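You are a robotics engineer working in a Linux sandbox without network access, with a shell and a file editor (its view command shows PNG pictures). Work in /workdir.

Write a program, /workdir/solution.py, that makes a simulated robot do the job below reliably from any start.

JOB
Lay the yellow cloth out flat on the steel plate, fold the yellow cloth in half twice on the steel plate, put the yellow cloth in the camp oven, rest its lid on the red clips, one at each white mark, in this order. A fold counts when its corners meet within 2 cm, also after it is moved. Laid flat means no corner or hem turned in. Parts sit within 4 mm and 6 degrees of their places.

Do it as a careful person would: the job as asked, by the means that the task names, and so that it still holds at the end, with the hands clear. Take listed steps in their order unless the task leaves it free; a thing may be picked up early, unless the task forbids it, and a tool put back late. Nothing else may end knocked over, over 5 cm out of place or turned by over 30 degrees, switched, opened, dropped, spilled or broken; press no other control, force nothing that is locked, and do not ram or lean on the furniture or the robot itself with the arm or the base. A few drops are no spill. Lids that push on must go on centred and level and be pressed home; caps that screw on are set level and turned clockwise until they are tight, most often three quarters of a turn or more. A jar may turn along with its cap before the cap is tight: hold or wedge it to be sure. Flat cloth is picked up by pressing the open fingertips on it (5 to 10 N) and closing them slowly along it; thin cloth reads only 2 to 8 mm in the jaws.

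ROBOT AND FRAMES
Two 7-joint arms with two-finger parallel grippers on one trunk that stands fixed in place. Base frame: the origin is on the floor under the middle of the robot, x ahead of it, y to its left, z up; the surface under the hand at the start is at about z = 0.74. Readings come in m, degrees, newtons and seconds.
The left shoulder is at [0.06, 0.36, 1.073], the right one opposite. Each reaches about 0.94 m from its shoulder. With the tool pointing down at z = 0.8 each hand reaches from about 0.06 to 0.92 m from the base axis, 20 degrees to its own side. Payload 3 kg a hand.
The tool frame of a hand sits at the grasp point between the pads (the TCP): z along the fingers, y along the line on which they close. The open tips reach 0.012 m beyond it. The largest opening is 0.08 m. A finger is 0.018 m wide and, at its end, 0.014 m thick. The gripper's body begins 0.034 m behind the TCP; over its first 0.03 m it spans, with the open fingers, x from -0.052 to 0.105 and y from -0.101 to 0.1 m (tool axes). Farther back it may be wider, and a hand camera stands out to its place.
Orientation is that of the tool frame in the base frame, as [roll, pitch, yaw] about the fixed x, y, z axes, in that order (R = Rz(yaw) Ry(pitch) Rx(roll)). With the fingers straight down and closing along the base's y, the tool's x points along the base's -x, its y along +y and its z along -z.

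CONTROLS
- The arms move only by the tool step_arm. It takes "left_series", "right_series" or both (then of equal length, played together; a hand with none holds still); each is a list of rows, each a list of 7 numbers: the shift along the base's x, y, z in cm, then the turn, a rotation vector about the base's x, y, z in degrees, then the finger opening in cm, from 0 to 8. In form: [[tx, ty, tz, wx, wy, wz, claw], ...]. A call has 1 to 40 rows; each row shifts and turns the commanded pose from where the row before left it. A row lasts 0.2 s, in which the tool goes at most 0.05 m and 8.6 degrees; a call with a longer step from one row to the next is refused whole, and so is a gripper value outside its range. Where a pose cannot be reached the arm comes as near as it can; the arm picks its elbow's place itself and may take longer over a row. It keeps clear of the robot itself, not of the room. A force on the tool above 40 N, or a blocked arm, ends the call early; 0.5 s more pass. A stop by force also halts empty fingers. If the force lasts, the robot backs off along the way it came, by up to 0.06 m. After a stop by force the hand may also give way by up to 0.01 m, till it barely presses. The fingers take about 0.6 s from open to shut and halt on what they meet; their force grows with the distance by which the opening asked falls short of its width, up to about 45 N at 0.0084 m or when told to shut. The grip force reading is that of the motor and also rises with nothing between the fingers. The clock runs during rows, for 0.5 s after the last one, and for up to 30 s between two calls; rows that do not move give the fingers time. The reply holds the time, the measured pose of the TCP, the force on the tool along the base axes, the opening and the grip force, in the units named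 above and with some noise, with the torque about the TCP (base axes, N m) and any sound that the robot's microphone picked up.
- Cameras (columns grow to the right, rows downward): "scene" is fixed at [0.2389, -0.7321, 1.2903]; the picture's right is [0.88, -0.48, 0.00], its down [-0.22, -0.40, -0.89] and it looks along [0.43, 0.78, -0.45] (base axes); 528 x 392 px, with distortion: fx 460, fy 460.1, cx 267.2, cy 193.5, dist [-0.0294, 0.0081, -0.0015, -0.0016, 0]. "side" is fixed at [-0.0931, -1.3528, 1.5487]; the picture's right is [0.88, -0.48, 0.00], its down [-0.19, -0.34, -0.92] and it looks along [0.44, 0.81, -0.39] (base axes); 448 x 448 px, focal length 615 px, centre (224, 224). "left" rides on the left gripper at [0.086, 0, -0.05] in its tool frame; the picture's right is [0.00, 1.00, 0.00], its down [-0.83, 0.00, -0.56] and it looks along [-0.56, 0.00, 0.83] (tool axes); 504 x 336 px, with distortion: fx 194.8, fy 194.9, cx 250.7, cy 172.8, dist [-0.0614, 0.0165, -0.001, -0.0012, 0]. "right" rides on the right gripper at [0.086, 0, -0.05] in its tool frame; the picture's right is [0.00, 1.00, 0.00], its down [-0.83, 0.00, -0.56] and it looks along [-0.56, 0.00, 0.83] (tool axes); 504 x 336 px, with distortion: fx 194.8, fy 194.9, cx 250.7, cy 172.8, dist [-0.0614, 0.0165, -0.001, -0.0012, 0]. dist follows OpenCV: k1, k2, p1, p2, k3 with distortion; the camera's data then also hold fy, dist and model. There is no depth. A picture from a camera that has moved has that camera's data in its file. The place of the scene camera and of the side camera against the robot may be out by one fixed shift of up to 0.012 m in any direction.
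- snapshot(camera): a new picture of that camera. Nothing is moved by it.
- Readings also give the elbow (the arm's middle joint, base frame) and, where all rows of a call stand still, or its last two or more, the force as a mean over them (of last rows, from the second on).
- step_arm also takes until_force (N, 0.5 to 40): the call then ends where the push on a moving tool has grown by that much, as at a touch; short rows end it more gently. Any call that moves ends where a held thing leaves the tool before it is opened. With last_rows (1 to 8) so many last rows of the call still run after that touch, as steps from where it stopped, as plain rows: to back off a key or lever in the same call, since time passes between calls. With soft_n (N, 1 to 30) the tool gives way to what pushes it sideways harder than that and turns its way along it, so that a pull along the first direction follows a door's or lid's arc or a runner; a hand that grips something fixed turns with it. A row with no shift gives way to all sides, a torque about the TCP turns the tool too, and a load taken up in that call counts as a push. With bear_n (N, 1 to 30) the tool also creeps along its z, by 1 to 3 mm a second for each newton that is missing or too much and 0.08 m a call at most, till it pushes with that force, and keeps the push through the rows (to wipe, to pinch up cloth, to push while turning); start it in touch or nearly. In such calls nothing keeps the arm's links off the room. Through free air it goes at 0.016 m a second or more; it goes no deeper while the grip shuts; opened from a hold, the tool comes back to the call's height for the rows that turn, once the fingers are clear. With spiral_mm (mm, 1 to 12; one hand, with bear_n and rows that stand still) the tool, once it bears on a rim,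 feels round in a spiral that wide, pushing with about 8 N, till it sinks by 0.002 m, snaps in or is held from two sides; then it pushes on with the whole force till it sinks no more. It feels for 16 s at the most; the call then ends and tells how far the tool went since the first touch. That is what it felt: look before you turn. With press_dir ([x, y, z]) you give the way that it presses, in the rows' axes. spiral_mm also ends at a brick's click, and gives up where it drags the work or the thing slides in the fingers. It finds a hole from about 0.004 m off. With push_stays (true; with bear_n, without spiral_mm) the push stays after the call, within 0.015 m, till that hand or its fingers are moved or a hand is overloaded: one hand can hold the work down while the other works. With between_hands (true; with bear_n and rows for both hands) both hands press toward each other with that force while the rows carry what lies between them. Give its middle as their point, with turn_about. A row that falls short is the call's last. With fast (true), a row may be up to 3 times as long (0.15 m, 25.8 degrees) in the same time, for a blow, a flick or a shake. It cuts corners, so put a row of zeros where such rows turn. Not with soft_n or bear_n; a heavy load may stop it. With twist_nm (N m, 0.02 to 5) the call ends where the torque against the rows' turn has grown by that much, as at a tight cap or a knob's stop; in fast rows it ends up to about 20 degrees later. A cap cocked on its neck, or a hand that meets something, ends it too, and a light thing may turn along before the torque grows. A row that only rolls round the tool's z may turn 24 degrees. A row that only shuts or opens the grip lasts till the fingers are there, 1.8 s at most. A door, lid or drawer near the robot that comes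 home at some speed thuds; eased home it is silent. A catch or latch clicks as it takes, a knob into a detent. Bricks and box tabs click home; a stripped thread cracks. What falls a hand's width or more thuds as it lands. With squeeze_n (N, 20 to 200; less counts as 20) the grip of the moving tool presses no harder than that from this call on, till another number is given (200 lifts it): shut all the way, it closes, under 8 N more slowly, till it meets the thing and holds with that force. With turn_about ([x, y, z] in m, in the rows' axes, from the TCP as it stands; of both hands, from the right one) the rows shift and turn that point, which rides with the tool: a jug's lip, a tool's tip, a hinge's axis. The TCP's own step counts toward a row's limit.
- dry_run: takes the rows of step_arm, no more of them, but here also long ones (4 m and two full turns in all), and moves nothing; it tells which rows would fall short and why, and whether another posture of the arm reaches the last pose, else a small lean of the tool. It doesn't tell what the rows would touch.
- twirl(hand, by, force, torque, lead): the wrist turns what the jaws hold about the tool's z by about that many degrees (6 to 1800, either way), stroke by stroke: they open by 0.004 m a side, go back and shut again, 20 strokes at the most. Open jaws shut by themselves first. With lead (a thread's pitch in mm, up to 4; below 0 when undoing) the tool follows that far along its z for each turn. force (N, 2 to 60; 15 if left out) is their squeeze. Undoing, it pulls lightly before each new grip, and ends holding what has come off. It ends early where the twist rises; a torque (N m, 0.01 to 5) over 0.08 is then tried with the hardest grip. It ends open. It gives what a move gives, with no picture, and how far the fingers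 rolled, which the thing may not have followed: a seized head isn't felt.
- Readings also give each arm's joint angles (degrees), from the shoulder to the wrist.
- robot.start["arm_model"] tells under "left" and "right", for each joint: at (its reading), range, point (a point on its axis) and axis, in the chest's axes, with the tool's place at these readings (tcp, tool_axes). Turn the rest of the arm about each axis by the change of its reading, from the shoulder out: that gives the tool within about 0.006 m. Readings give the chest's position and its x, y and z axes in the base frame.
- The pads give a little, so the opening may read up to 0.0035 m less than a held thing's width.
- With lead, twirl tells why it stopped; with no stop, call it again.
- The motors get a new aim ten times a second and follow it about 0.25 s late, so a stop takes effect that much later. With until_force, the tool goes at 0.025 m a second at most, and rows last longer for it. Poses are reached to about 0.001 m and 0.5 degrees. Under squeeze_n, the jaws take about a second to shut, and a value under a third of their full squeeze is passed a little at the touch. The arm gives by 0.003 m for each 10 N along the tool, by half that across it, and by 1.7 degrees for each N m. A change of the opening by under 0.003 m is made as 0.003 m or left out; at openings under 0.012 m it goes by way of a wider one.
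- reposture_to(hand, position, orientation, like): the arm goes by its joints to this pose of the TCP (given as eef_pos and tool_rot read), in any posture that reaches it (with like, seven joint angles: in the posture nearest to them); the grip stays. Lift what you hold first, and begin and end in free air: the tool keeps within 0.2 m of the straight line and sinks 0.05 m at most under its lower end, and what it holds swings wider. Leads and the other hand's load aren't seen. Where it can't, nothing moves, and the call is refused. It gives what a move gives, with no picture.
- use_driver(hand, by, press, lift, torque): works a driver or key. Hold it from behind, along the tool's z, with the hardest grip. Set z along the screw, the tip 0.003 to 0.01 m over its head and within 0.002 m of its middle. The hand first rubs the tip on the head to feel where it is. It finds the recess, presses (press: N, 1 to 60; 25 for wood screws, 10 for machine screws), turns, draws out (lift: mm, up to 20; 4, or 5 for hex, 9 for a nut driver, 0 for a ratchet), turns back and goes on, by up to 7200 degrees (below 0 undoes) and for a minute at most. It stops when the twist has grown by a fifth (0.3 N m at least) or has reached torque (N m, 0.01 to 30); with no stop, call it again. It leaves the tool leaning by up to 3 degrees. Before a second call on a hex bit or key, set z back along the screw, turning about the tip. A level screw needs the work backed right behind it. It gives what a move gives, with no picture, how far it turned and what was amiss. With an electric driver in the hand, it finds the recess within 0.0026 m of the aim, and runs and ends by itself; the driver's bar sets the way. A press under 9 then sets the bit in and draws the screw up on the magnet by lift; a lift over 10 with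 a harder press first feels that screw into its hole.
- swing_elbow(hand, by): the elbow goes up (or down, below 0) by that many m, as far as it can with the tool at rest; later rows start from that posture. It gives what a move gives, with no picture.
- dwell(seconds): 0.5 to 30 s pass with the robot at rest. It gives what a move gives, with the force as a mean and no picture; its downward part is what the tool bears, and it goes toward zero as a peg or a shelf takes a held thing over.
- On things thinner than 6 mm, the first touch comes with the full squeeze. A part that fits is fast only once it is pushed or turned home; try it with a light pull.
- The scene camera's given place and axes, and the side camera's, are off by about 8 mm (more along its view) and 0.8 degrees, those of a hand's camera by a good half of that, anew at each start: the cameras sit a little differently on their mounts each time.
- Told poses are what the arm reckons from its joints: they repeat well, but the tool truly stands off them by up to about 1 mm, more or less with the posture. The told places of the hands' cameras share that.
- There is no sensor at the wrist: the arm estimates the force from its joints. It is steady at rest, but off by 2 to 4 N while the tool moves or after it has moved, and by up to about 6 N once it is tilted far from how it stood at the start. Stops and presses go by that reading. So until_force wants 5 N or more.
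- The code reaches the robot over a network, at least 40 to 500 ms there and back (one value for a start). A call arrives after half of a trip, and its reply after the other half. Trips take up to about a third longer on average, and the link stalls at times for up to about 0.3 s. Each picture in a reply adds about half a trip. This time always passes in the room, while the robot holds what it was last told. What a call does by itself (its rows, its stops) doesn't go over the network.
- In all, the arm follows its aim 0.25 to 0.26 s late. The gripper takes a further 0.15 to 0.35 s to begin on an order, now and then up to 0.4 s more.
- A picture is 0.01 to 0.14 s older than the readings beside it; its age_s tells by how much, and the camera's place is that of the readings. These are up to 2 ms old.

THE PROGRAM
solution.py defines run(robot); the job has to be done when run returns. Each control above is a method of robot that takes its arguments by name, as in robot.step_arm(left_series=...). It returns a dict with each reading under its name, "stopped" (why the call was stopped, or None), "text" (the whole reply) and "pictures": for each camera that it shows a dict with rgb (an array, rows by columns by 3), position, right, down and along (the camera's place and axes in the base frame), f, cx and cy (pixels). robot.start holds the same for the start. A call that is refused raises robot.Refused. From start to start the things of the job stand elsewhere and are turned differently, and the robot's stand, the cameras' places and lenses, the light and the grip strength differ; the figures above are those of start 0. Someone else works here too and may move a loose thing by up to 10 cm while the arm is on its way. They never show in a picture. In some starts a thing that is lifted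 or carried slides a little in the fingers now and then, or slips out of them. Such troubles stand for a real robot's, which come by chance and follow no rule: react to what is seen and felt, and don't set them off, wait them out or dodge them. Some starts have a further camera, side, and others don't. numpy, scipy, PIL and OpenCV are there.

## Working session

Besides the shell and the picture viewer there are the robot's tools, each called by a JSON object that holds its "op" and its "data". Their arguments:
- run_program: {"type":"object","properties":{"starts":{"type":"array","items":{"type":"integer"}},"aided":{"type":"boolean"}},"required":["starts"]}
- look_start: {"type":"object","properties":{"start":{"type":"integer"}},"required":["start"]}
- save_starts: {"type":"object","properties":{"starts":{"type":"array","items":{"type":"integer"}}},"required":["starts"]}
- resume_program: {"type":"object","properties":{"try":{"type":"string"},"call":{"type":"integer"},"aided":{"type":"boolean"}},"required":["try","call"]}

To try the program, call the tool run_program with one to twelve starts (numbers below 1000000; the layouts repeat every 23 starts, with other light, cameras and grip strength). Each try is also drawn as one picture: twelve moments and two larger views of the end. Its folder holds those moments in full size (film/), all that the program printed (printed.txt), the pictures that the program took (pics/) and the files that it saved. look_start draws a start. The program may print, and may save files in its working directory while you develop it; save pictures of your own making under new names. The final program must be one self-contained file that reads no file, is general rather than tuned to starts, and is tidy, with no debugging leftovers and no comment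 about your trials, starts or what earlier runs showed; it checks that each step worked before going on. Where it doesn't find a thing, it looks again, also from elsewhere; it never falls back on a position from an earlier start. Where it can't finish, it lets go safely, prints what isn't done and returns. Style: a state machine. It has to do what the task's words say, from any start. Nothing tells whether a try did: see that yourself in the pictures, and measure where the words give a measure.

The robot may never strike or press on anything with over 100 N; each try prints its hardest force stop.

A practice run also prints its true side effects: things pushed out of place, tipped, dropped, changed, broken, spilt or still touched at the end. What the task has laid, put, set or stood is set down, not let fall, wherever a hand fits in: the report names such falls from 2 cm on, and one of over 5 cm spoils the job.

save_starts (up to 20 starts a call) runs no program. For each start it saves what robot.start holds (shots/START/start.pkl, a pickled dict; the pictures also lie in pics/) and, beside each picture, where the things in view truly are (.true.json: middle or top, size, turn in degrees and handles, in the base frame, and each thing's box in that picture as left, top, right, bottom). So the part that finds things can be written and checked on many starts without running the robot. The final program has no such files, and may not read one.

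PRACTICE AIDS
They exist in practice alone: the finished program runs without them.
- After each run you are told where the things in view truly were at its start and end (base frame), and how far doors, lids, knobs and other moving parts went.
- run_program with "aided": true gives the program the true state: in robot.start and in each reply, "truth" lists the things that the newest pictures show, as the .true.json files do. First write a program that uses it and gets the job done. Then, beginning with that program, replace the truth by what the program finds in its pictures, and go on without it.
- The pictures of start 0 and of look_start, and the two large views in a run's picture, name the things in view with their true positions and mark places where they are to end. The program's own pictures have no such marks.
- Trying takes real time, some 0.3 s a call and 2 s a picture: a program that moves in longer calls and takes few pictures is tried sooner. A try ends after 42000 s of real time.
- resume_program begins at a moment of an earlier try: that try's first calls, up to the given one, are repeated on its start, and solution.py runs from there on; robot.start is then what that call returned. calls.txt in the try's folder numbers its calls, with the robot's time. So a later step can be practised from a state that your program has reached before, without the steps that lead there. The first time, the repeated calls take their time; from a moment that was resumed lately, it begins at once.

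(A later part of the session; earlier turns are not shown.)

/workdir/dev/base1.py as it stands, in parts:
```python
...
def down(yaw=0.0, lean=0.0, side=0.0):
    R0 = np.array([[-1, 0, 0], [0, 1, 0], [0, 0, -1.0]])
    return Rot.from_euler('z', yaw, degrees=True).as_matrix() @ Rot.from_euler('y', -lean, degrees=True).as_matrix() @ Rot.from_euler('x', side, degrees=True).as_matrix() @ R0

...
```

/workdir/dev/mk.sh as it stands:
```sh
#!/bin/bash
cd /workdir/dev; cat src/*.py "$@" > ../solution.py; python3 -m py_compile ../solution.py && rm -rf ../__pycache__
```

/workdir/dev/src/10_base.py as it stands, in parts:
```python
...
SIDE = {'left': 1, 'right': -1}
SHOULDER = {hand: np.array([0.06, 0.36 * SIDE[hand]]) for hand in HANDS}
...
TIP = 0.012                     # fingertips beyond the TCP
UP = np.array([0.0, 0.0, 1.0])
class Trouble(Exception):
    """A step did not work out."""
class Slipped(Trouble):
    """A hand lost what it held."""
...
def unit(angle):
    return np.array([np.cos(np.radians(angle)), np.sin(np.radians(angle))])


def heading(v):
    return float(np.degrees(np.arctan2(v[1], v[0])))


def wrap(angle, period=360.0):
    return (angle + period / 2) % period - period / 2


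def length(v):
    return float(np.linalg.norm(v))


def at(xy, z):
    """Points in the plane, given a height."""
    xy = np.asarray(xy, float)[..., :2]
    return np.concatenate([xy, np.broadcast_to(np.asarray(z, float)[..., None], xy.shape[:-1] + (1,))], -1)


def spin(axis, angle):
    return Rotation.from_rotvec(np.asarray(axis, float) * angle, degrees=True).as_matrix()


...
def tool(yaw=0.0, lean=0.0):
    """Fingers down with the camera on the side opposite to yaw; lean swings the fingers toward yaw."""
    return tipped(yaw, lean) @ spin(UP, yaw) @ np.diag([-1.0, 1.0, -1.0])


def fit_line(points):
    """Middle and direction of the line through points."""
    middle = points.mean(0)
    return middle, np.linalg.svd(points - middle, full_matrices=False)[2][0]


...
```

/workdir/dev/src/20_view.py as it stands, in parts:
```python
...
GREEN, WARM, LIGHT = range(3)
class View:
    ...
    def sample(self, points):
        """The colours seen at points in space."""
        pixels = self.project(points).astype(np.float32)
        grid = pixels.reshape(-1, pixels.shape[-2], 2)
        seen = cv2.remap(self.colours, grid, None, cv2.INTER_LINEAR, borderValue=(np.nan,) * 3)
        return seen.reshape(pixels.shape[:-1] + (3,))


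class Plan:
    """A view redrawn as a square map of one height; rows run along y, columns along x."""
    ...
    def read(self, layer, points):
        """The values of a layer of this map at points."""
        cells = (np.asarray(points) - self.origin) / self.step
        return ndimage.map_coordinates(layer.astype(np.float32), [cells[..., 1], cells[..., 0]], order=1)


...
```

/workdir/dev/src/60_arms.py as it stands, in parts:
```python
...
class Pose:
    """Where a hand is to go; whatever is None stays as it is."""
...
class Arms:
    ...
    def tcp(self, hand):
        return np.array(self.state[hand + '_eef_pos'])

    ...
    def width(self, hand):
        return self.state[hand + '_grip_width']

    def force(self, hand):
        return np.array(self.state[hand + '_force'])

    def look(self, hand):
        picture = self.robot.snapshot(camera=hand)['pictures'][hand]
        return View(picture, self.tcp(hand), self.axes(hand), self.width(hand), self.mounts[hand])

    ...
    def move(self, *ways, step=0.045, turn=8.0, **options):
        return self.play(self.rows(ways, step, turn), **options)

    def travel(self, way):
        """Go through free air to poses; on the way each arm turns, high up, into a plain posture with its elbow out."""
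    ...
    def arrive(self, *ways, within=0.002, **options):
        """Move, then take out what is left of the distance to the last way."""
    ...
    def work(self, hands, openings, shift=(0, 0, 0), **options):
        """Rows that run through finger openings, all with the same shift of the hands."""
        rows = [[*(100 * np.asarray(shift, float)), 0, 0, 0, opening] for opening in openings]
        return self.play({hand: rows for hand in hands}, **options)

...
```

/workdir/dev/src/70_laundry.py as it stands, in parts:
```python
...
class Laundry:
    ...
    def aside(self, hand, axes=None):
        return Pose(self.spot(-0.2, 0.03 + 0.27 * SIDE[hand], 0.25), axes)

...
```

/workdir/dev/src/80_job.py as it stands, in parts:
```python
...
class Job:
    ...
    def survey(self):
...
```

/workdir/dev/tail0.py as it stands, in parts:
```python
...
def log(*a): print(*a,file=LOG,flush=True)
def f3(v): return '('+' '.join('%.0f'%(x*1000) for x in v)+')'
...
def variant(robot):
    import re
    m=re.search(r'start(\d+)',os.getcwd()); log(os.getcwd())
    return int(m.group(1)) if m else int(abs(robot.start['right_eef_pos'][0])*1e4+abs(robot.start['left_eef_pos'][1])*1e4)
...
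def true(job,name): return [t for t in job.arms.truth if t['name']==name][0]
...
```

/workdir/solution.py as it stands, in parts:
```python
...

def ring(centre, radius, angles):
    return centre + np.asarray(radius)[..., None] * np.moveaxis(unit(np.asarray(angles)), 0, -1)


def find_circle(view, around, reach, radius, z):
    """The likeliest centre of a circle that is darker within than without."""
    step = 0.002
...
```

```bash
cd /workdir/dev; cat > src/50_oven.py <<'E'
# ---------------------------------------------------------------- the oven, its clips and its lid

RIM = 0.128                     # radius of the middle of the oven's wall
WALL = 0.004
MARK = 0.034                    # how far a white mark runs down the wall
RIM_TOP = 0.092                 # heights above the table
LUG_TOP = 0.07
RAIL_TOP = 0.025
OVEN_FLOOR = 0.026
LID_SEAT = 0.089                # of the lid's underside, when it rests on the clips
CLIP = np.array([0.020, 0.013])
CLIP_BACK = 0.005               # how far a clip stands above what it sits on
LID = 0.136                     # the lid's radius, and heights above its underside
LID_TOP = 0.010
LID_EDGE = 0.025
HANDLE = 0.046


@dataclass
class Oven:
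    centre: np.ndarray
    yaw: float                  # heading of the white mark at right angles to the lugs; the lid's handle belongs along it

    @property
    def marks(self):
        return self.yaw + 72.0 * np.arange(5)


@dataclass
class Clip:
    place: np.ndarray
    yaw: float                  # of its length
    size: np.ndarray


@dataclass
class Lid:
    centre: np.ndarray
    yaw: float                  # of its handle
    z: float                    # of its underside


def vote_circle(view, around, reach, radius, z):
    """The likeliest centre of a circle that is darker within than without."""
    step = 0.002
    plan = Plan(view, around, reach + radius + 0.01, z, step)
    slope = np.nan_to_num(np.dstack(np.gradient(cv2.GaussianBlur(plan.colours[..., LIGHT], (5, 5), 0.9))[::-1]))
    slope /= np.maximum(np.linalg.norm(slope, axis=2, keepdims=True), 0.06)
    ticks = np.arange(-int(radius / step) - 3, int(radius / step) + 4) * step
    spokes = np.dstack(np.meshgrid(ticks, ticks))
    radii = np.maximum(np.linalg.norm(spokes, axis=2, keepdims=True), step)
    band = np.exp(-((radii - radius) / 0.002) ** 2)
    kernel = np.float32(spokes / radii * band / band.sum())
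    score = sum(cv2.filter2D(slope[..., k], -1, kernel[..., k], borderType=cv2.BORDER_CONSTANT) for k in (0, 1))
    score[np.linalg.norm(plan.xy - around, axis=2) > reach] = -1
    return plan.xy[np.unravel_index(np.argmax(score), score.shape)]


def find_rim(view, around, reach, radius, z):
    """Centre and radius of a round edge, where a dark inner wall meets its light top; None if there is none."""
    centre = vote_circle(view, around, reach, radius, z)
    angles, offsets = np.arange(0, 360, 1.5), np.arange(-0.005, 0.0051, 0.00025)
    light = view.sample(at(ring(centre, radius + offsets, angles[:, None]), z))[..., LIGHT]
    rise = ndimage.gaussian_filter1d(np.exp(light), 3, axis=1, order=1)
    good = np.isfinite(rise).all(1) & (np.nan_to_num(rise).max(1) > 0.005)
    rise = rise[good]
    peak = np.maximum(rise - 0.6 * rise.max(1, keepdims=True), 0) * (np.abs(offsets - offsets[np.argmax(rise, 1), None]) < 0.002)
    points = ring(centre, radius + peak @ offsets / peak.sum(1), angles[good])
    if len(points) < 50:
        return None

    def gaps(x):
        return np.linalg.norm(points - x[:2], axis=1) - x[2]

    x = least_squares(gaps, np.r_[centre, radius], loss='cauchy', f_scale=0.0007).x
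    LOGRIM(len(points), np.mean(np.abs(gaps(x)) < 0.0015), x[2] - radius)
    return (x[:2], x[2]) if np.mean(np.abs(gaps(x)) < 0.0015) > 0.7 and abs(x[2] - radius) < 0.005 else None


def find_marks(view, centre, top):
    """Headings of the five white marks, from their lower ends inside the wall."""
    angles = np.arange(0, 360, 0.25)
    depths = np.linspace(MARK - 0.012, MARK - 0.003, 6)
    light = np.mean([view.sample(at(ring(centre, RIM - WALL / 2, angles), top - depth))[:, LIGHT] for depth in depths], 0)
    light[unit(angles).T @ (view.place[:2] - centre) > RIM - 0.025] = np.nan
    flanks = np.maximum(np.roll(light, 18), np.roll(light, -18))
    stripe = ndimage.uniform_filter1d(np.nan_to_num(np.clip(light - flanks, 0, 1)), 15, mode='wrap').reshape(5, -1)
    best = np.argmax(stripe.sum(0))
    if (stripe[:, best] > 0.15).sum() < 2:
        raise Trouble('the white marks are not in sight')
    return Oven(centre, angles[best]).marks


def find_oven(view, around, z, yaw=None):
    """The oven from above. A lug tells which mark is which, unless a rough yaw is given."""
    rim = find_rim(view, around, 0.16, RIM - WALL / 2, z + RIM_TOP)
    if rim is None:
        raise Trouble('the oven is not in sight')
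    centre = rim[0]
    marks = find_marks(view, centre, z + RIM_TOP)
    if yaw is not None:
        return Oven(centre, min(marks, key=lambda mark: abs(wrap(mark - yaw))))

    def lug(angle):
        if unit(angle) @ (view.place[:2] - centre) < 0.03:
            return 0.0
        spots = ring(centre, RIM + 0.015, angle + np.array([[-8, -4, 0, 4, 8], [15, 16, 17, 18, 19], [-15, -16, -17, -18, -19]]))
        on, *beside = view.sample(at(spots, z + LUG_TOP)).mean(1) * (4, 0, 1)
        return np.nan_to_num(min(length(on - other) for other in beside))

    lugs = [max(lug(mark - 90), lug(mark + 90)) for mark in marks]
    LOGRIM('lug', *sorted(lugs)[-2:])
    if max(lugs) < 0.15:
        raise Trouble('no lug of the oven is in sight')
    return Oven(centre, marks[np.argmax(lugs)])


def spot_mark(view, around, mark, top):
    """The middle of the rim at a mark, from a camera just inside the wall, which sees the mark as a small patch."""
    step, middle = 0.0002, top - MARK / 2
    ticks = np.arange(-75, 76) * step
    grid = around + ticks[:, None, None] * unit(mark) + ticks[:, None] * unit(mark + 90)
    light = np.nan_to_num(view.sample(at(grid, middle))[..., LIGHT])
    deep = abs((around - view.place[:2]) @ unit(mark)) * MARK / (view.place[2] - middle)
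    patch, flank = (ndimage.uniform_filter(light, (2 * int(deep / step / 2) + 1, wide)) for wide in (39, 13))
    patch = ndimage.gaussian_filter(patch - (np.roll(flank, 30, 1) + np.roll(flank, -30, 1)) / 2, 2)[40:-40, 40:-40]
    best = np.unravel_index(np.argmax(patch), patch.shape)
    LOGRIM('patch', patch[best])
    if patch[best] < 0.15:
        raise Trouble('the white mark is not where it was')
    return grid[40:-40, 40:-40][best] + (WALL / 2 + 0.0002) * unit(mark)


def find_clips(view, around, reach, z):
    """The red things whose tops are at the height z, the nearest to around first."""
    plan = Plan(view, around, reach, z, 0.00025 if reach < 0.05 else 0.001)
    labels, count = ndimage.label((plan.colours[..., GREEN] < -0.36) & (plan.colours[..., WARM] > 0.5))
    clips = []
    for k in range(count):
        points = plan.xy[labels == k + 1]
        if 0.4 < len(points) * plan.step ** 2 / CLIP.prod() < 4:
            middle, along = fit_line(points)
            size = np.sqrt(12) * np.std((points - middle) @ np.array([along, [-along[1], along[0]]]).T, axis=0)
            clips.append(Clip(middle, heading(along), size))
    return sorted(clips, key=lambda clip: length(clip.place - around))


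def find_lid(view, around, z):
    """The lid from above, its underside taken to be at the height z."""
    rim = find_rim(view, around, 0.17, LID - WALL, z + LID_EDGE)
    if rim is None:
        raise Trouble('the lid is not in sight')
    ticks = np.arange(-0.02, 0.0201, 0.0005)

    def bar(yaw):
        grid = rim[0] + 0.5 * ticks[:, None, None] * unit(yaw + 90) + ticks[:, None] * unit(yaw)
        return np.nansum(np.diff(view.sample(at(grid, z + HANDLE))[..., LIGHT].mean(1)) ** 2)

    yaws = np.arange(-90.0, 90)
    bars = ndimage.gaussian_filter1d([bar(yaw) for yaw in yaws], 1.5, mode='wrap')
    if bars.max() <= 5 * np.median(bars):
        raise Trouble('the handle of the lid is not in sight')
    return Lid(rim[0], yaws[np.argmax(bars)], z)


E
python3 - <<'E'
p='/workdir/dev/src/10_base.py'; s=open(p).read()
s=s.replace('''def spin(''','''def ring(centre, radius, angles):
    """Points at these headings round a centre."""
    return centre + np.asarray(radius)[..., None] * np.moveaxis(unit(np.asarray(angles)), 0, -1)


def spin(''')
open(p,'w').write(s)
E
cat > src/75_fitter.py <<'E'
# ---------------------------------------------------------------- handling the oven, the clips and the lid

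CAMERA = np.array([0.086, 0.0, -0.05])      # a hand camera's place in its tool frame
CLOSE_UP = 0.125                # the camera's height over a clip or its place
OVERVIEW = 0.24                 # and over the oven or the lid
PLUMB_REACH = 0.78              # from a shoulder, with the fingers straight down


def leaning(toward):
    """Fingers swung toward a heading, which adds reach and points the camera straight down."""
    return tool(toward + 180, -30)


class Fitter:
    """What the hands do to the oven, the clips and the lid.

    A part and its place are looked at from like poses, so that the camera's errors cancel.
    """

    def __init__(self, arms, plate):
        self.arms, self.z = arms, plate.z

    def look_down(self, hand, xy, z, toward=0.0, opening=None):
        """The view from a camera at this place, or as near to it as the arm reaches."""
        arm, axes = xy - SHOULDER[hand], leaning(toward)
        place = at(SHOULDER[hand] + arm * min(1.0, (0.89 if z < self.z + 0.24 else 0.84) / length(arm)), z) - axes @ CAMERA
        if length(place - self.arms.tcp(hand)) > 0.07 or np.trace(axes.T @ self.arms.axes(hand)) < 2.9:
            self.arms.travel({hand: Pose(at(place, max(place[2], self.z + 0.17)), axes, opening)})
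        self.arms.arrive({hand: Pose(place, axes, opening)})
        return self.arms.look(hand)

    def see_oven(self, around, yaw=None):
        """The oven, and the view in which it was found."""
        for _ in range(3):
            view = self.look_down('right', around - [0.055, 0], self.z + RIM_TOP + OVERVIEW, opening=8)
            centre = vote_circle(view, around, 0.16, RIM - WALL / 2, self.z + RIM_TOP)
            if length(centre - around) < 0.025:
                break
            around = centre
        return find_oven(view, around, self.z, yaw), view

    def draw_oven(self, oven, shift, turn):
        """Pinch the oven's wall and draw it along; taken beside the line of pull, it turns by itself."""
        arms, side = self.arms, heading(shift) - np.degrees(np.arcsin(np.clip(0.06 * np.radians(turn) / length(shift), -0.7, 0.7)))

        def way(share, height, opening=None):
            angle = side + share * turn
            return {'right': Pose(at(ring(oven.centre + share * shift, RIM, angle), self.z + RIM_TOP + height), tool(angle - 90), opening)}

        arms.travel(way(0, 0.07, 3))
        arms.arrive(way(0, 0.025))
        if arms.move(way(0, 0.001), step=0.004, until_force=10):
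            raise Trouble('the fingers met the rim of the oven')
        arms.work(('right',), [0, 0])
        if not 0.002 < arms.width('right') < 0.01:
            raise Trouble('the wall of the oven is not in the fingers')
        arms.move(way(1, 0.001), step=0.004, turn=2)
        arms.work(('right',), [3, 3])
        arms.rise(('right',), self.z + RIM_TOP + 0.06)

    def clip_grip(self, xy, toward, z):
        """The pose whose fingertips stand on a rail or rim of height z, at the two ends of a clip at xy."""
        axes = leaning(toward)
        return Pose(at(xy - 0.0025 * unit(toward), z) - TIP * axes[:, 2], axes)

    def see_clip(self, clip, top, toward):
        """A clip from straight above, followed if it is no longer where it was."""
        for _ in range(4):
            view = self.look_down('right', clip.place, top + CLOSE_UP, toward, 3.2)
            seen = find_clips(view, clip.place, 0.13, top)
            if not seen:
                break
            clip = seen[0]
            if length(clip.place - view.place[:2]) < 0.008:
                return find_clips(view, clip.place, 0.018, top)[0]
        raise Trouble('the clip is not in sight')

    def take_clip(self, clip, seat, toward):
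        """Lift a clip by its ends off a rail or rim; returns how far ahead of and above the intended grip it is held."""
        arms = self.arms
        clip = self.see_clip(clip, seat + CLIP_BACK, toward)
        LOGCLIP(self, clip)
        if np.abs(clip.size - CLIP).max() > 0.003:
            raise Trouble('a clip does not stand upright')
        toward += wrap(clip.yaw + 90 - toward, 180)
        arms.move({'right': self.clip_grip(clip.place, toward, seat + 0.03)})
        arms.arrive({'right': self.clip_grip(clip.place, toward, seat + 0.009)}, within=0.0006, step=0.02)
        if arms.move({'right': Pose(arms.tcp('right') - 0.0078 * UP)}, step=0.003, until_force=12):
            raise Trouble('the fingers met the clip too soon')
        arms.work(('right',), [0, 0, 0])
        self.check_clip()
        grip = arms.tcp('right') - self.clip_grip(clip.place, toward, seat).place
        arms.move({'right': Pose(arms.tcp('right') + 0.03 * UP)}, step=0.006)
        self.check_clip()
        return grip[:2] @ unit(toward), grip[2]

    def check_clip(self):
        if abs(self.arms.width('right') - CLIP[0] + 0.001) > 0.003:
            raise Slipped('the clip is not in the fingers')

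    def facing(self, oven, mark):
        """The heading, inward or outward, that the right hand leans to at a mark."""
        reach = heading(ring(oven.centre, RIM, mark) - SHOULDER['right']) - 25
        return reach + wrap(mark - reach, 180)

    def set_clip(self, oven, mark, grip):
        """Lower the held clip onto the rim at a mark, feeling for the slot; returns how far from the mark it sits."""
        arms, seat, toward = self.arms, self.z + RIM_TOP, self.facing(oven, mark)
        view = self.look_down('right', ring(oven.centre, RIM - 0.014, mark), seat + CLIP_BACK + CLOSE_UP, toward)
        self.check_clip()
        place = spot_mark(view, ring(oven.centre, RIM - WALL / 2, mark), mark, seat)
        LOGMARK(self, place, mark)
        for offset in (0, 0.8, -0.8, 1.6, -1.6, 2.4, -2.4, 3.2, -3.2):
            aim = self.clip_grip(place + (grip[0] + offset / 1000) * unit(toward), toward, seat + grip[1])
            arms.arrive({'right': Pose(aim.place + 0.022 * UP, aim.axes)}, within=0.0005, step=0.02)
            arms.move({'right': Pose(arms.tcp('right') - 0.022 * UP)}, step=0.003, until_force=8)
            if arms.tcp('right')[2] < aim.place[2] + 0.008:
                break
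            arms.move({'right': Pose(arms.tcp('right') + 0.008 * UP)})
        else:
            raise Trouble('the clip does not go over the rim')
        OUT.append('%.0f' % (offset * 10))
        arms.work(('right',), [3.2, 3.2])
        arms.move({'right': Pose(arms.tcp('right') + 0.03 * UP)}, step=0.012)
        return length(self.see_clip(Clip(place, mark + 90, CLIP), seat + CLIP_BACK, toward).place - place)

    def see_lid(self, hand, around, z):
        for _ in range(3):
            view = self.look_down(hand, around, z + LID_EDGE + OVERVIEW, opening=8)
            centre = vote_circle(view, around, 0.17, LID - WALL, z + LID_EDGE)
            if length(centre - around) < 0.025:
                break
            around = centre
        return find_lid(view, around, z)

    def draw_lid(self, lid, goal):
        """Hook the left fingertips behind the lid's raised edge and draw it along the table."""
        arms, way = self.arms, unit(heading(goal - lid.centre))
        axes = leaning(heading(lid.centre - SHOULDER['left']))

        def tips(xy, height):
            return {'left': Pose(at(xy, self.z + height) - TIP * axes[:, 2], axes, 0)}

        hook = lid.centre + (LID - 0.035) * way
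        arms.travel(tips(hook, 0.1))
        arms.arrive(tips(hook, 0.04))
        if arms.move(tips(hook, LID_TOP + 0.0075), step=0.004, until_force=10):
            raise Trouble('the fingers met the lid too soon')
        arms.move(tips(goal + (LID - 0.015) * way, LID_TOP + 0.0075), step=0.008)
        arms.move(tips(goal + (LID - 0.025) * way, 0.03), tips(goal + (LID - 0.025) * way, 0.1), step=0.02)

    def carry_lid(self, hand, lid, goal):
        """Lift the lid by its handle and set it down as the Lid goal says."""
        arms = self.arms
        held = -90 * SIDE[hand] + wrap(lid.yaw + 90 * SIDE[hand], 180)
        yaw = held + wrap(goal.yaw - held, 180)
        high = max(lid.z, goal.z) + (0.025 if max(lid.z, goal.z) > self.z else 0.015)

        def way(xy, z, yaw, opening=None):
            return {hand: Pose(at(xy, z + HANDLE - 0.004), tool(yaw), opening)}

        arms.travel(way(lid.centre, lid.z + 0.07, held, 5))
        arms.arrive(way(lid.centre, lid.z + 0.035, held), within=0.001)
        TAG[0] = 'hover'; arms.look(hand)
        if arms.move(way(lid.centre, lid.z, held), step=0.005, until_force=10):
            raise Trouble('the fingers met the lid too soon')
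        arms.work((hand,), [0, 0, 0])
        self.check_lid(hand)
        empty = arms.force(hand)[2]
        arms.move(way(lid.centre, high, held), step=0.008)
        arms.move(way(goal.centre, high, yaw), step=0.015, turn=4)
        arms.arrive(way(goal.centre, goal.z + 0.013, yaw), within=0.001, step=0.006)
        self.check_lid(hand)
        TAG[0] = 'held'; arms.look(hand)
        arms.move({hand: Pose(arms.tcp(hand) - 0.02 * UP)}, step=0.002, until_force=8)
        OUT.append('dz%.0f' % (1000 * (arms.tcp(hand)[2] - goal.z - HANDLE + 0.004)))
        arms.work((hand,), [2, 3, 4, 5])
        arms.move({hand: Pose(arms.tcp(hand) + 0.06 * UP)}, step=0.02)

    def check_lid(self, hand):
        if not 0.008 < self.arms.width(hand) < 0.016:
            raise Slipped('the handle of the lid is not in the fingers')


E
cat >> tail0.py <<'E'

OUT=[]
def LOGRIM(*a): log('rim',*[x if isinstance(x,str) else round(float(x),4) for x in a])
def LOGCLIP(F,c):
    t=min([t for t in F.arms.truth if t['name']=='rim clip'] or [None],key=lambda t:t and length(t['centre'][:2]-c.place))
    if t: log('clip',np.round(1000*(c.place-t['centre'][:2]),1),'%.1f'%wrap(c.yaw-t['yaw'],180),np.round(1000*c.size,1))
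def LOGMARK(F,p,m):
    for o in [t for t in F.arms.truth if t['name']=='camp oven']:
        c=np.array(o['centre'][:2]); m=o['yaw']+72*round((m-o['yaw'])/72); d=p-ring(c,RIM,m); log('mark %.0f r%.1f t%.1f'%(wrap(m),1000*d@unit(m),1000*d@unit(m+90)))
def clipstate(job):
    o=true(job,'camp oven'); out=[]
    for t in job.arms.truth:
        if t['name']=='rim clip' and t['centre'][2]>0.775:
            d=np.array(t['centre'][:2])-o['centre'][:2]; a=wrap(heading(d)-o['yaw'],72)
            out.append([1000*(length(d)-RIM),1000*RIM*np.radians(a),1000*t['centre'][2]-827,wrap(t['yaw']-90-heading(d),180)])
    return '%d clips r%.0f t%.0f z%.0f a%.0f'%(len(out),*np.abs(out).max(0))
E
cat > exp22.py <<'E'
def run(robot):
    k=variant(robot); job=Job(robot); arms=job.arms; out=OUT
    job.survey(); pl=job.plate; F=Fitter(arms,pl); z=pl.z
    try:
        TAG[0]='oven'; ov,_=F.see_oven(np.array([0.8,-0.23])); t0=true(job,'camp oven')
        arm=ov.centre-SHOULDER['right']; turn=np.clip(wrap(heading(arm)+34-ov.yaw,72),-20,0)
        d=np.clip(max(length(arm)-0.755,0.1*np.radians(-turn)),0,0.04)
        if d>0.008:
            F.draw_oven(ov,-d*arm/length(arm),turn)
            ov,_=F.see_oven(ov.centre-d*arm/length(arm),ov.yaw+turn)
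        TAG[0]='board'; view=F.look_down('right',np.array([0.61,-0.23]),0.74+0.2,opening=8); cl=find_clips(view,np.array([0.61,-0.23]),0.2,pl.z+0.03)
        cl.sort(key=lambda c:c.place[1]); mid,along=fit_line(np.array([c.place for c in cl]))
        for c,m in zip(cl,sorted(ov.marks,key=lambda m:-unit(m)[0])):
            TAG[0]='clip'; g=F.take_clip(c,pl.z+RAIL_TOP,wrap(heading(along)+90,180))
            TAG[0]='mark'; e=F.set_clip(ov,m,g); out[-1]+='/%.1f'%(1000*e)
        TAG[0]='clipped'; ov,_=F.see_oven(ov.centre,ov.yaw); out.append(clipstate(job))
        TAG[0]='centred'; ov=find_oven(F.look_down('right',ov.centre,z+RIM_TOP+OVERVIEW),ov.centre,z,ov.yaw)
        arms.move({'right':job.laundry.aside('right')}); G=np.array([0.675,0.1])
        TAG[0]='lid0'; lid=F.see_lid('left',np.array([0.9,0.43]),z)
        goal=next(p for p in np.linspace(lid.centre,G,50) if length(p-SHOULDER['left'])<0.775)
        F.draw_lid(lid,goal)
        TAG[0]='lid1'; lid=F.see_lid('left',goal,z)
        F.carry_lid('left',lid,Lid(G,90,z))
        arms.rise(('left',),0.95); arms.move({'left':job.laundry.aside('left')})
        TAG[0]='lid2'; lid=F.see_lid('right',G,z)
        F.carry_lid('right',lid,Lid(ov.centre,ov.yaw,z+LID_SEAT))
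        TAG[0]='lid3'; lid=F.see_lid('right',ov.centre,z+LID_SEAT); t=true(job,'camp oven lid'); o=true(job,'camp oven')
        out+=[f3(lid.centre-ov.centre),f3(np.subtract(t['centre'],o['centre'])),t['yaw']-o['yaw'],t['tilt']]
    except Exception: log(traceback.format_exc()); out.append('ERR')
    print(*out)
E
./mk.sh tail0.py exp22.py
```

```text
(no output)
```

{"op": "run_program", "data": {"starts": [100,101,102,103,104,105,106,107], "aided": true}}

```text
start 100: the program ran to its end; ended at 295 s after 212 calls; force stops 0; side effects: ov lid is still touched; picture: runs/054_start100/film.png
truly, at the start (base frame, m): yellow cloth middle [0.676, 0.537, 0.759], its own corners [[0.672, 0.545, 0.741], [0.682, 0.451, 0.746], [0.697, 0.455, 0.763], [0.602, 0.611, 0.741]], 29% lying open; steel plate top [0.765, 0.085, 0.74], turned -90.0 degrees; oven top [0.834, -0.254, 0.766], turned -85.0 degrees; camp oven middle [0.834, -0.254, 0.786], turned -85.0 degrees; rim clip middle [0.625, -0.132, 0.76], turned -99.0 degrees; rim clip middle [0.617, -0.186, 0.76], turned -99.0 degrees; rim clip middle [0.608, -0.239, 0.76], turned -99.0 degrees; rim clip middle [0.6, -0.292, 0.76], turned -99.0 degrees; rim clip middle [0.591, -0.346, 0.76], turned -99.0 degrees; camp oven lid middle [0.902, 0.465, 0.766], turned -94.0 degrees; clip board middle [0.608, -0.239, 0.752], turned -99.0 degrees
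truly, at the end (base frame, m): yellow cloth middle [0.676, 0.537, 0.759], its own corners [[0.672, 0.545, 0.741], [0.682, 0.451, 0.746], [0.697, 0.455, 0.763], [0.602, 0.611, 0.741]], 29% lying open; steel plate top [0.765, 0.085, 0.74], turned -90.0 degrees; oven top [0.805, -0.257, 0.766], turned -102.0 degrees; camp oven middle [0.805, -0.257, 0.786], turned -102.0 degrees; rim clip middle [0.679, -0.271, 0.827], turned -84.0 degrees; rim clip middle [0.752, -0.14, 0.827], turned -155.0 degrees; rim clip middle [0.779, -0.381, 0.827], turned 168.0 degrees; rim clip middle [0.899, -0.17, 0.827], turned -48.0 degrees; rim clip middle [0.917, -0.319, 0.827], turned -119.0 degrees; camp oven lid middle [0.675, 0.099, 0.772], turned -90.0 degrees; clip board middle [0.609, -0.239, 0.752], turned -99.0 degrees; camp oven leaflet middle [1.116, 0.034, 0.873], turned -88.0 degrees
0/1.4 0/0.4 0/1.0 0/0.3 0/1.3 5 clips r1 t2 z0 a1 ERR

start 101: the program ran to its end; ended at 174 s after 130 calls; force stops 0; side effects: ov clip1 is still touched; picture: runs/054_start101/film.png
truly, at the start (base frame, m): yellow cloth middle [0.676, 0.537, 0.759], its own corners [[0.672, 0.545, 0.741], [0.682, 0.451, 0.746], [0.697, 0.455, 0.763], [0.602, 0.611, 0.741]], 29% lying open; steel plate top [0.765, 0.085, 0.74], turned -90.0 degrees; oven top [0.806, -0.208, 0.766], turned -90.0 degrees; camp oven middle [0.806, -0.208, 0.786], turned -90.0 degrees; rim clip middle [0.608, -0.117, 0.76], turned -93.0 degrees; rim clip middle [0.605, -0.171, 0.76], turned -93.0 degrees; rim clip middle [0.602, -0.225, 0.76], turned -93.0 degrees; rim clip middle [0.599, -0.279, 0.76], turned -93.0 degrees; rim clip middle [0.596, -0.333, 0.76], turned -93.0 degrees; camp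 oven lid middle [0.945, 0.444, 0.766], turned -86.0 degrees; clip board middle [0.602, -0.225, 0.752], turned -93.0 degrees
truly, at the end (base frame, m): yellow cloth middle [0.676, 0.537, 0.759], its own corners [[0.672, 0.545, 0.741], [0.682, 0.451, 0.746], [0.697, 0.455, 0.763], [0.602, 0.611, 0.741]], 29% lying open; steel plate top [0.765, 0.085, 0.74], turned -90.0 degrees; oven top [0.794, -0.216, 0.766], turned -100.0 degrees; camp oven middle [0.794, -0.216, 0.786], turned -100.0 degrees; rim clip middle [0.608, -0.117, 0.76], turned -93.0 degrees; rim clip middle [0.61, -0.167, 0.962], turned -96.0 degrees; rim clip middle [0.771, -0.342, 0.827], turned 170.0 degrees; rim clip middle [0.885, -0.128, 0.827], turned -46.0 degrees; rim clip middle [0.907, -0.276, 0.827], turned -118.0 degrees; camp oven lid middle [0.945, 0.444, 0.766], turned -86.0 degrees; clip board middle [0.602, -0.225, 0.752], turned -93.0 degrees
0/0.3 0/0.9 0/1.3 ERR

start 102: the program ran to its end; ended at 271 s after 203 calls; force stops 0; side effects: ov lid is still touched; picture: runs/054_start102/film.png
truly, at the start (base frame, m): yellow cloth middle [0.676, 0.537, 0.759], its own corners [[0.672, 0.545, 0.741], [0.682, 0.451, 0.746], [0.697, 0.455, 0.763], [0.602, 0.611, 0.741]], 29% lying open; steel plate top [0.765, 0.085, 0.74], turned -90.0 degrees; oven top [0.812, -0.21, 0.766], turned -86.0 degrees; camp oven middle [0.812, -0.21, 0.786], turned -86.0 degrees; rim clip middle [0.613, -0.129, 0.76], turned -90.0 degrees; rim clip middle [0.613, -0.183, 0.76], turned -90.0 degrees; rim clip middle [0.613, -0.237, 0.76], turned -90.0 degrees; rim clip middle [0.613, -0.291, 0.76], turned -90.0 degrees; rim clip middle [0.613, -0.345, 0.76], turned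 -90.0 degrees; camp oven lid middle [0.922, 0.451, 0.766], turned -77.0 degrees; clip board middle [0.613, -0.237, 0.752], turned -90.0 degrees
truly, at the end (base frame, m): yellow cloth middle [0.676, 0.537, 0.759], its own corners [[0.672, 0.545, 0.741], [0.682, 0.451, 0.746], [0.697, 0.455, 0.763], [0.602, 0.611, 0.741]], 29% lying open; steel plate top [0.765, 0.085, 0.74], turned -90.0 degrees; oven top [0.791, -0.216, 0.766], turned -99.0 degrees; camp oven middle [0.791, -0.216, 0.786], turned -99.0 degrees; rim clip middle [0.665, -0.236, 0.827], turned -81.0 degrees; rim clip middle [0.73, -0.103, 0.827], turned -152.0 degrees; rim clip middle [0.769, -0.341, 0.827], turned 171.0 degrees; rim clip middle [0.881, -0.126, 0.827], turned -47.0 degrees; rim clip middle [0.904, -0.274, 0.827], turned -117.0 degrees; camp oven lid middle [0.675, 0.1, 0.78], turned -90.0 degrees; clip board middle [0.613, -0.237, 0.752], turned -90.0 degrees; camp oven leaflet middle [1.111, 0.046, 0.873], turned -94.0 degrees
0/0.8 0/0.5 0/1.8 0/2.0 0/0.8 5 clips r1 t3 z0 a2 ERR

start 103: the program ran to its end; ended at 277 s after 215 calls; force stops 0; side effects: ov lid is still touched; picture: runs/054_start103/film.png
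truly, at the start (base frame, m): yellow cloth middle [0.676, 0.537, 0.759], its own corners [[0.671, 0.546, 0.741], [0.682, 0.451, 0.746], [0.697, 0.456, 0.763], [0.602, 0.611, 0.741]], 29% lying open; steel plate top [0.765, 0.085, 0.74], turned -90.0 degrees; oven top [0.811, -0.261, 0.766], turned -90.0 degrees; camp oven middle [0.811, -0.261, 0.786], turned -90.0 degrees; rim clip middle [0.617, -0.127, 0.76], turned -97.0 degrees; rim clip middle [0.61, -0.181, 0.76], turned -97.0 degrees; rim clip middle [0.603, -0.234, 0.76], turned -97.0 degrees; rim clip middle [0.596, -0.288, 0.76], turned -97.0 degrees; rim clip middle [0.589, -0.341, 0.76], turned -97.0 degrees; camp oven lid middle [0.919, 0.46, 0.766], turned -94.0 degrees; clip board middle [0.603, -0.234, 0.752], turned -97.0 degrees
truly, at the end (base frame, m): yellow cloth middle [0.676, 0.537, 0.759], its own corners [[0.671, 0.546, 0.741], [0.682, 0.451, 0.746], [0.697, 0.456, 0.763], [0.602, 0.611, 0.741]], 29% lying open; steel plate top [0.765, 0.085, 0.74], turned -90.0 degrees; oven top [0.79, -0.264, 0.766], turned -103.0 degrees; camp oven middle [0.79, -0.264, 0.786], turned -103.0 degrees; rim clip middle [0.663, -0.275, 0.827], turned -85.0 degrees; rim clip middle [0.741, -0.147, 0.827], turned -157.0 degrees; rim clip middle [0.763, -0.388, 0.827], turned 167.0 degrees; rim clip middle [0.886, -0.18, 0.827], turned -49.0 degrees; rim clip middle [0.9, -0.328, 0.827], turned -121.0 degrees; camp oven lid middle [0.674, 0.1, 0.779], turned -90.0 degrees; clip board middle [0.603, -0.234, 0.752], turned -97.0 degrees; camp oven leaflet middle [1.112, 0.024, 0.873], turned -90.0 degrees
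0/1.9 0/0.3 0/1.3 0/1.3 0/2.1 5 clips r1 t2 z0 a1 ERR

start 104: the program ran to its end; ended at 135 s after 84 calls; force stops 0; side effects: ov clip3 is still touched; picture: runs/054_start104/film.png
truly, at the start (base frame, m): yellow cloth middle [0.676, 0.537, 0.759], its own corners [[0.672, 0.545, 0.741], [0.682, 0.451, 0.746], [0.697, 0.455, 0.763], [0.602, 0.611, 0.741]], 29% lying open; steel plate top [0.765, 0.085, 0.74], turned -90.0 degrees; oven top [0.817, -0.255, 0.766], turned -98.0 degrees; camp oven middle [0.817, -0.255, 0.786], turned -98.0 degrees; rim clip middle [0.587, -0.128, 0.76], turned -86.0 degrees; rim clip middle [0.591, -0.182, 0.76], turned -86.0 degrees; rim clip middle [0.595, -0.236, 0.76], turned -86.0 degrees; rim clip middle [0.599, -0.289, 0.76], turned -86.0 degrees; rim clip middle [0.603, -0.343, 0.76], turned -86.0 degrees; camp oven lid middle [0.934, 0.462, 0.766], turned -73.0 degrees; clip board middle [0.595, -0.236, 0.752], turned -86.0 degrees
truly, at the end (base frame, m): yellow cloth middle [0.676, 0.537, 0.759], its own corners [[0.672, 0.545, 0.741], [0.682, 0.451, 0.746], [0.697, 0.455, 0.763], [0.602, 0.611, 0.741]], 29% lying open; steel plate top [0.765, 0.085, 0.74], turned -90.0 degrees; oven top [0.81, -0.258, 0.766], turned -103.0 degrees; camp oven middle [0.81, -0.258, 0.786], turned -103.0 degrees; rim clip middle [0.587, -0.128, 0.76], turned -86.0 degrees; rim clip middle [0.591, -0.182, 0.76], turned -86.0 degrees; rim clip middle [0.595, -0.236, 0.76], turned -86.0 degrees; rim clip middle [0.672, -0.265, 0.962], turned -72.0 degrees; rim clip middle [0.919, -0.322, 0.827], turned -121.0 degrees; camp oven lid middle [0.934, 0.462, 0.766], turned -73.0 degrees; clip board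 middle [0.595, -0.236, 0.752], turned -86.0 degrees; pan wax tin middle [0.873, -0.355, 0.607], turned -90.0 degrees
0/2.3 ERR

start 105: the program ran to its end; ended at 96 s after 62 calls; force stops 0; side effects: ov clip4 is still touched; picture: runs/054_start105/film.png
truly, at the start (base frame, m): yellow cloth middle [0.676, 0.537, 0.759], its own corners [[0.672, 0.545, 0.741], [0.682, 0.451, 0.746], [0.697, 0.455, 0.763], [0.602, 0.611, 0.741]], 29% lying open; steel plate top [0.765, 0.085, 0.74], turned -90.0 degrees; oven top [0.81, -0.257, 0.766], turned -94.0 degrees; camp oven middle [0.81, -0.257, 0.786], turned -94.0 degrees; rim clip middle [0.605, -0.111, 0.76], turned -90.0 degrees; rim clip middle [0.605, -0.165, 0.76], turned -90.0 degrees; rim clip middle [0.605, -0.219, 0.76], turned -90.0 degrees; rim clip middle [0.605, -0.273, 0.76], turned -90.0 degrees; rim clip middle [0.605, -0.327, 0.76], turned -90.0 degrees; camp oven lid middle [0.943, 0.469, 0.766], turned -90.0 degrees; clip board middle [0.605, -0.219, 0.752], turned -90.0 degrees
truly, at the end (base frame, m): yellow cloth middle [0.676, 0.537, 0.759], its own corners [[0.672, 0.545, 0.741], [0.682, 0.451, 0.746], [0.697, 0.455, 0.763], [0.602, 0.611, 0.741]], 29% lying open; steel plate top [0.765, 0.085, 0.74], turned -90.0 degrees; oven top [0.798, -0.263, 0.766], turned -104.0 degrees; camp oven middle [0.798, -0.263, 0.786], turned -104.0 degrees; rim clip middle [0.605, -0.111, 0.76], turned -90.0 degrees; rim clip middle [0.605, -0.165, 0.76], turned -90.0 degrees; rim clip middle [0.605, -0.219, 0.76], turned -90.0 degrees; rim clip middle [0.605, -0.273, 0.76], turned -90.0 degrees; rim clip middle [0.673, -0.322, 0.963], turned -100.0 degrees; camp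 oven lid middle [0.943, 0.469, 0.766], turned -90.0 degrees; clip board middle [0.605, -0.219, 0.752], turned -90.0 degrees
ERR

start 106: the program ran to its end; ended at 273 s after 205 calls; force stops 0; side effects: ov lid is still touched; picture: runs/054_start106/film.png
truly, at the start (base frame, m): yellow cloth middle [0.676, 0.537, 0.759], its own corners [[0.672, 0.545, 0.741], [0.682, 0.451, 0.746], [0.697, 0.455, 0.763], [0.602, 0.611, 0.741]], 29% lying open; steel plate top [0.765, 0.085, 0.74], turned -90.0 degrees; oven top [0.819, -0.235, 0.766], turned -89.0 degrees; camp oven middle [0.819, -0.235, 0.786], turned -89.0 degrees; rim clip middle [0.623, -0.123, 0.76], turned -93.0 degrees; rim clip middle [0.62, -0.176, 0.76], turned -93.0 degrees; rim clip middle [0.617, -0.23, 0.76], turned -93.0 degrees; rim clip middle [0.615, -0.284, 0.76], turned -93.0 degrees; rim clip middle [0.612, -0.338, 0.76], turned -93.0 degrees; camp oven lid middle [0.929, 0.455, 0.766], turned -92.0 degrees; clip board middle [0.617, -0.23, 0.752], turned -93.0 degrees
truly, at the end (base frame, m): yellow cloth middle [0.676, 0.537, 0.759], its own corners [[0.672, 0.545, 0.741], [0.682, 0.451, 0.746], [0.697, 0.455, 0.763], [0.602, 0.611, 0.741]], 29% lying open; steel plate top [0.765, 0.085, 0.74], turned -90.0 degrees; oven top [0.799, -0.241, 0.766], turned -101.0 degrees; camp oven middle [0.799, -0.241, 0.786], turned -101.0 degrees; rim clip middle [0.673, -0.255, 0.827], turned -83.0 degrees; rim clip middle [0.747, -0.124, 0.827], turned -155.0 degrees; rim clip middle [0.775, -0.365, 0.827], turned 169.0 degrees; rim clip middle [0.894, -0.155, 0.827], turned -48.0 degrees; rim clip middle [0.911, -0.303, 0.827], turned -119.0 degrees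; camp oven lid middle [0.675, 0.1, 0.778], turned -90.0 degrees; clip board middle [0.617, -0.23, 0.752], turned -93.0 degrees; camp oven leaflet middle [1.089, 0.043, 0.873], turned -88.0 degrees
0/0.6 0/1.8 0/0.8 0/0.7 0/0.4 5 clips r2 t2 z0 a1 ERR

start 107: the program ran to its end; ended at 310 s after 204 calls; force stops 0; side effects: ov lid is still touched; picture: runs/054_start107/film.png
truly, at the start (base frame, m): yellow cloth middle [0.676, 0.537, 0.759], its own corners [[0.672, 0.545, 0.741], [0.682, 0.451, 0.746], [0.697, 0.455, 0.763], [0.602, 0.611, 0.741]], 29% lying open; steel plate top [0.765, 0.085, 0.74], turned -90.0 degrees; oven top [0.831, -0.201, 0.766], turned -82.0 degrees; camp oven middle [0.831, -0.201, 0.786], turned -82.0 degrees; rim clip middle [0.615, -0.111, 0.76], turned -86.0 degrees; rim clip middle [0.618, -0.165, 0.76], turned -86.0 degrees; rim clip middle [0.622, -0.218, 0.76], turned -86.0 degrees; rim clip middle [0.626, -0.272, 0.76], turned -86.0 degrees; rim clip middle [0.63, -0.326, 0.76], turned -86.0 degrees; camp oven lid middle [0.917, 0.45, 0.766], turned -80.0 degrees; clip board middle [0.622, -0.218, 0.752], turned -86.0 degrees
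truly, at the end (base frame, m): yellow cloth middle [0.676, 0.537, 0.759], its own corners [[0.672, 0.545, 0.741], [0.682, 0.451, 0.746], [0.697, 0.455, 0.763], [0.602, 0.611, 0.741]], 29% lying open; steel plate top [0.765, 0.085, 0.74], turned -90.0 degrees; oven top [0.801, -0.211, 0.766], turned -100.0 degrees; camp oven middle [0.801, -0.211, 0.786], turned -100.0 degrees; rim clip middle [0.674, -0.228, 0.827], turned -82.0 degrees; rim clip middle [0.746, -0.096, 0.827], turned -154.0 degrees; rim clip middle [0.779, -0.336, 0.827], turned 170.0 degrees; rim clip middle [0.894, -0.123, 0.827], turned -46.0 degrees; rim clip middle [0.913, -0.271, 0.827], turned -118.0 degrees; camp oven lid middle [0.675, 0.101, 0.779], turned -90.0 degrees; clip board middle [0.622, -0.218, 0.752], turned -86.0 degrees
0/0.6 0/1.5 0/1.2 0/0.4 0/0.7 5 clips r1 t1 z0 a1 ERR
```

```bash
cd /workdir/runs; for s in 100 101 102 104 105; do echo == $s; grep -B3 "^Traceback" 054_start$s/log.txt | head -3 | cut -c1-190;  tail -2 054_start$s/log.txt | cut -c1-200; done; grep -h REFUSED 054*/log.txt; grep -h "^rim" 054*/log.txt | awk '{if($2=="patch")p=p" "$3; else if($2=="lug")l=l" "$3"/"$4; else r=r" "$2"/"substr($3,1,4)}END{print p;print l;print r}'; grep -h "^mark" 054_start10[2346]/log.txt | tr '\n' ';'
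```

```text
== 100
  293.6 l(675 100 797) e26 y-90 w11.8 F(2 1 -7)  
  294.6 l(675 100 794) e27 y-90 w11.6 F(-0 1 -6)  
look 34 held left 294.6 (672 545 741)(682 451 746)(697 455 763)(602 611 741) 0.29 0.793
<run_path>.Trouble: the table top is not in the picture

== 101
  172.9 r(595 -170 979) e-19 y177 w18.1 F(-1 -0 -3)  
REFUSED [71.3, 32.5, -62.6, 105.4, -146.8, -32.8, -1.0]
  173.9 r(600 -167 980) e-21 y174 w18.1 F(1 2 -2)   right hand out of reach, approached as far as the arm can: row 1 (row 1: joint 5, 6 at its end (1 is at the shoulder); short by 0.005 m an
<run_path>.Unreachable: a pose is out of reach

== 102
  269.6 l(675 100 796) e27 y-90 w11.6 F(1 2 -6)  
  270.6 l(674 100 795) e27 y-90 w11.6 F(1 0 -6)  
look 33 held left 270.6 (672 545 741)(682 451 746)(697 455 763)(602 611 741) 0.29 0.793
<run_path>.Trouble: the table top is not in the picture

== 104
  132.9 r(616 -287 981) e-25 y184 w17.9 F(-1 1 1)  
REFUSED [56.5, 27.3, -64.0, 113.0, -127.9, -32.2, -41.6]
  134.8 r(666 -267 980) e-33 y198 w17.9 F(-0 -1 1)   right hand out of reach, approached as far as the arm can: row 4 (row 4: joint 5, 6 at its end (1 is at the shoulder); short by 0.018 m a
<run_path>.Unreachable: a pose is out of reach

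== 105
  94.2 r(619 -329 980) e-27 y180 w18.2 F(-1 1 0)  
REFUSED [50.0, 25.7, -61.2, 113.1, -129.5, -31.3, -41.3]
  95.7 r(665 -322 980) e-29 y169 w18.2 F(-0 1 -0)   right hand out of reach, approached as far as the arm can: row 3 (row 3: joint 5, 6 at its end (1 is at the shoulder); short by 0.014 m an
<run_path>.Unreachable: a pose is out of reach

REFUSED [71.3, 32.5, -62.6, 105.4, -146.8, -32.8, -1.0]
REFUSED [56.5, 27.3, -64.0, 113.0, -127.9, -32.2, -41.6]
REFUSED [50.0, 25.7, -61.2, 113.1, -129.5, -31.3, -41.3]
 0.5746 0.7376 0.7384 0.3886 0.495 0.5805 0.7897 0.5973 0.774 0.7017 0.606 0.4054 0.5893 0.6366 0.9072 0.7418 0.6084 0.7724 0.5521 0.7138 0.747 0.613 0.5595 0.583 0.6829 0.5965 0.7343 0.4942 0.8652
 0.0802/0.4589 0.2195/0.4733 0.1746/0.4672 0.042/0.4808 0.0299/0.4895 0.016/0.4661 0.0693/0.5345 0.1284/0.4795
 236.0/0.91 238.0/0.92 240.0/0.89 216.0/0.82 204.0/0.89 209.0/0.98 238.0/0.92 236.0/0.94 210.0/0.94 235.0/0.94 240.0/0.9 222.0/0.84 207.0/0.72 157.0/0.83 237.0/0.94 239.0/0.93 240.0/0.87 225.0/0.87 215.0/0.86 200.0/0.78 238.0/0.90 239.0/0.93 233.0/0.93 224.0/0.94 199.0/0.90 226.0/0.92 231.0/0.88 228.0/0.90 206.0/0.97 208.0/1.0 220.0/0.93 224.0/0.93 233.0/0.92 221.0/0.90 209.0/0.70 194.0/0.76
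mark -27 r-0.7 t-0.7;mark 45 r-0.9 t0.5;mark -99 r0.5 t-1.0;mark 117 r0.6 t2.1;mark -171 r1.0 t0.5;mark -31 r-0.3 t1.5;mark 42 r1.4 t0.1;mark -103 r-0.8 t1.3;mark 113 r0.1 t-0.5;mark -175 r-0.8 t-0.5;mark -31 r0.2 t0.6;mark -29 r-0.2 t-0.3;mark 43 r-0.2 t-0.3;mark -101 r-1.2 t-0.7;mark 115 r0.2 t-1.2;mark -173 r-0.2 t-0.3;
```

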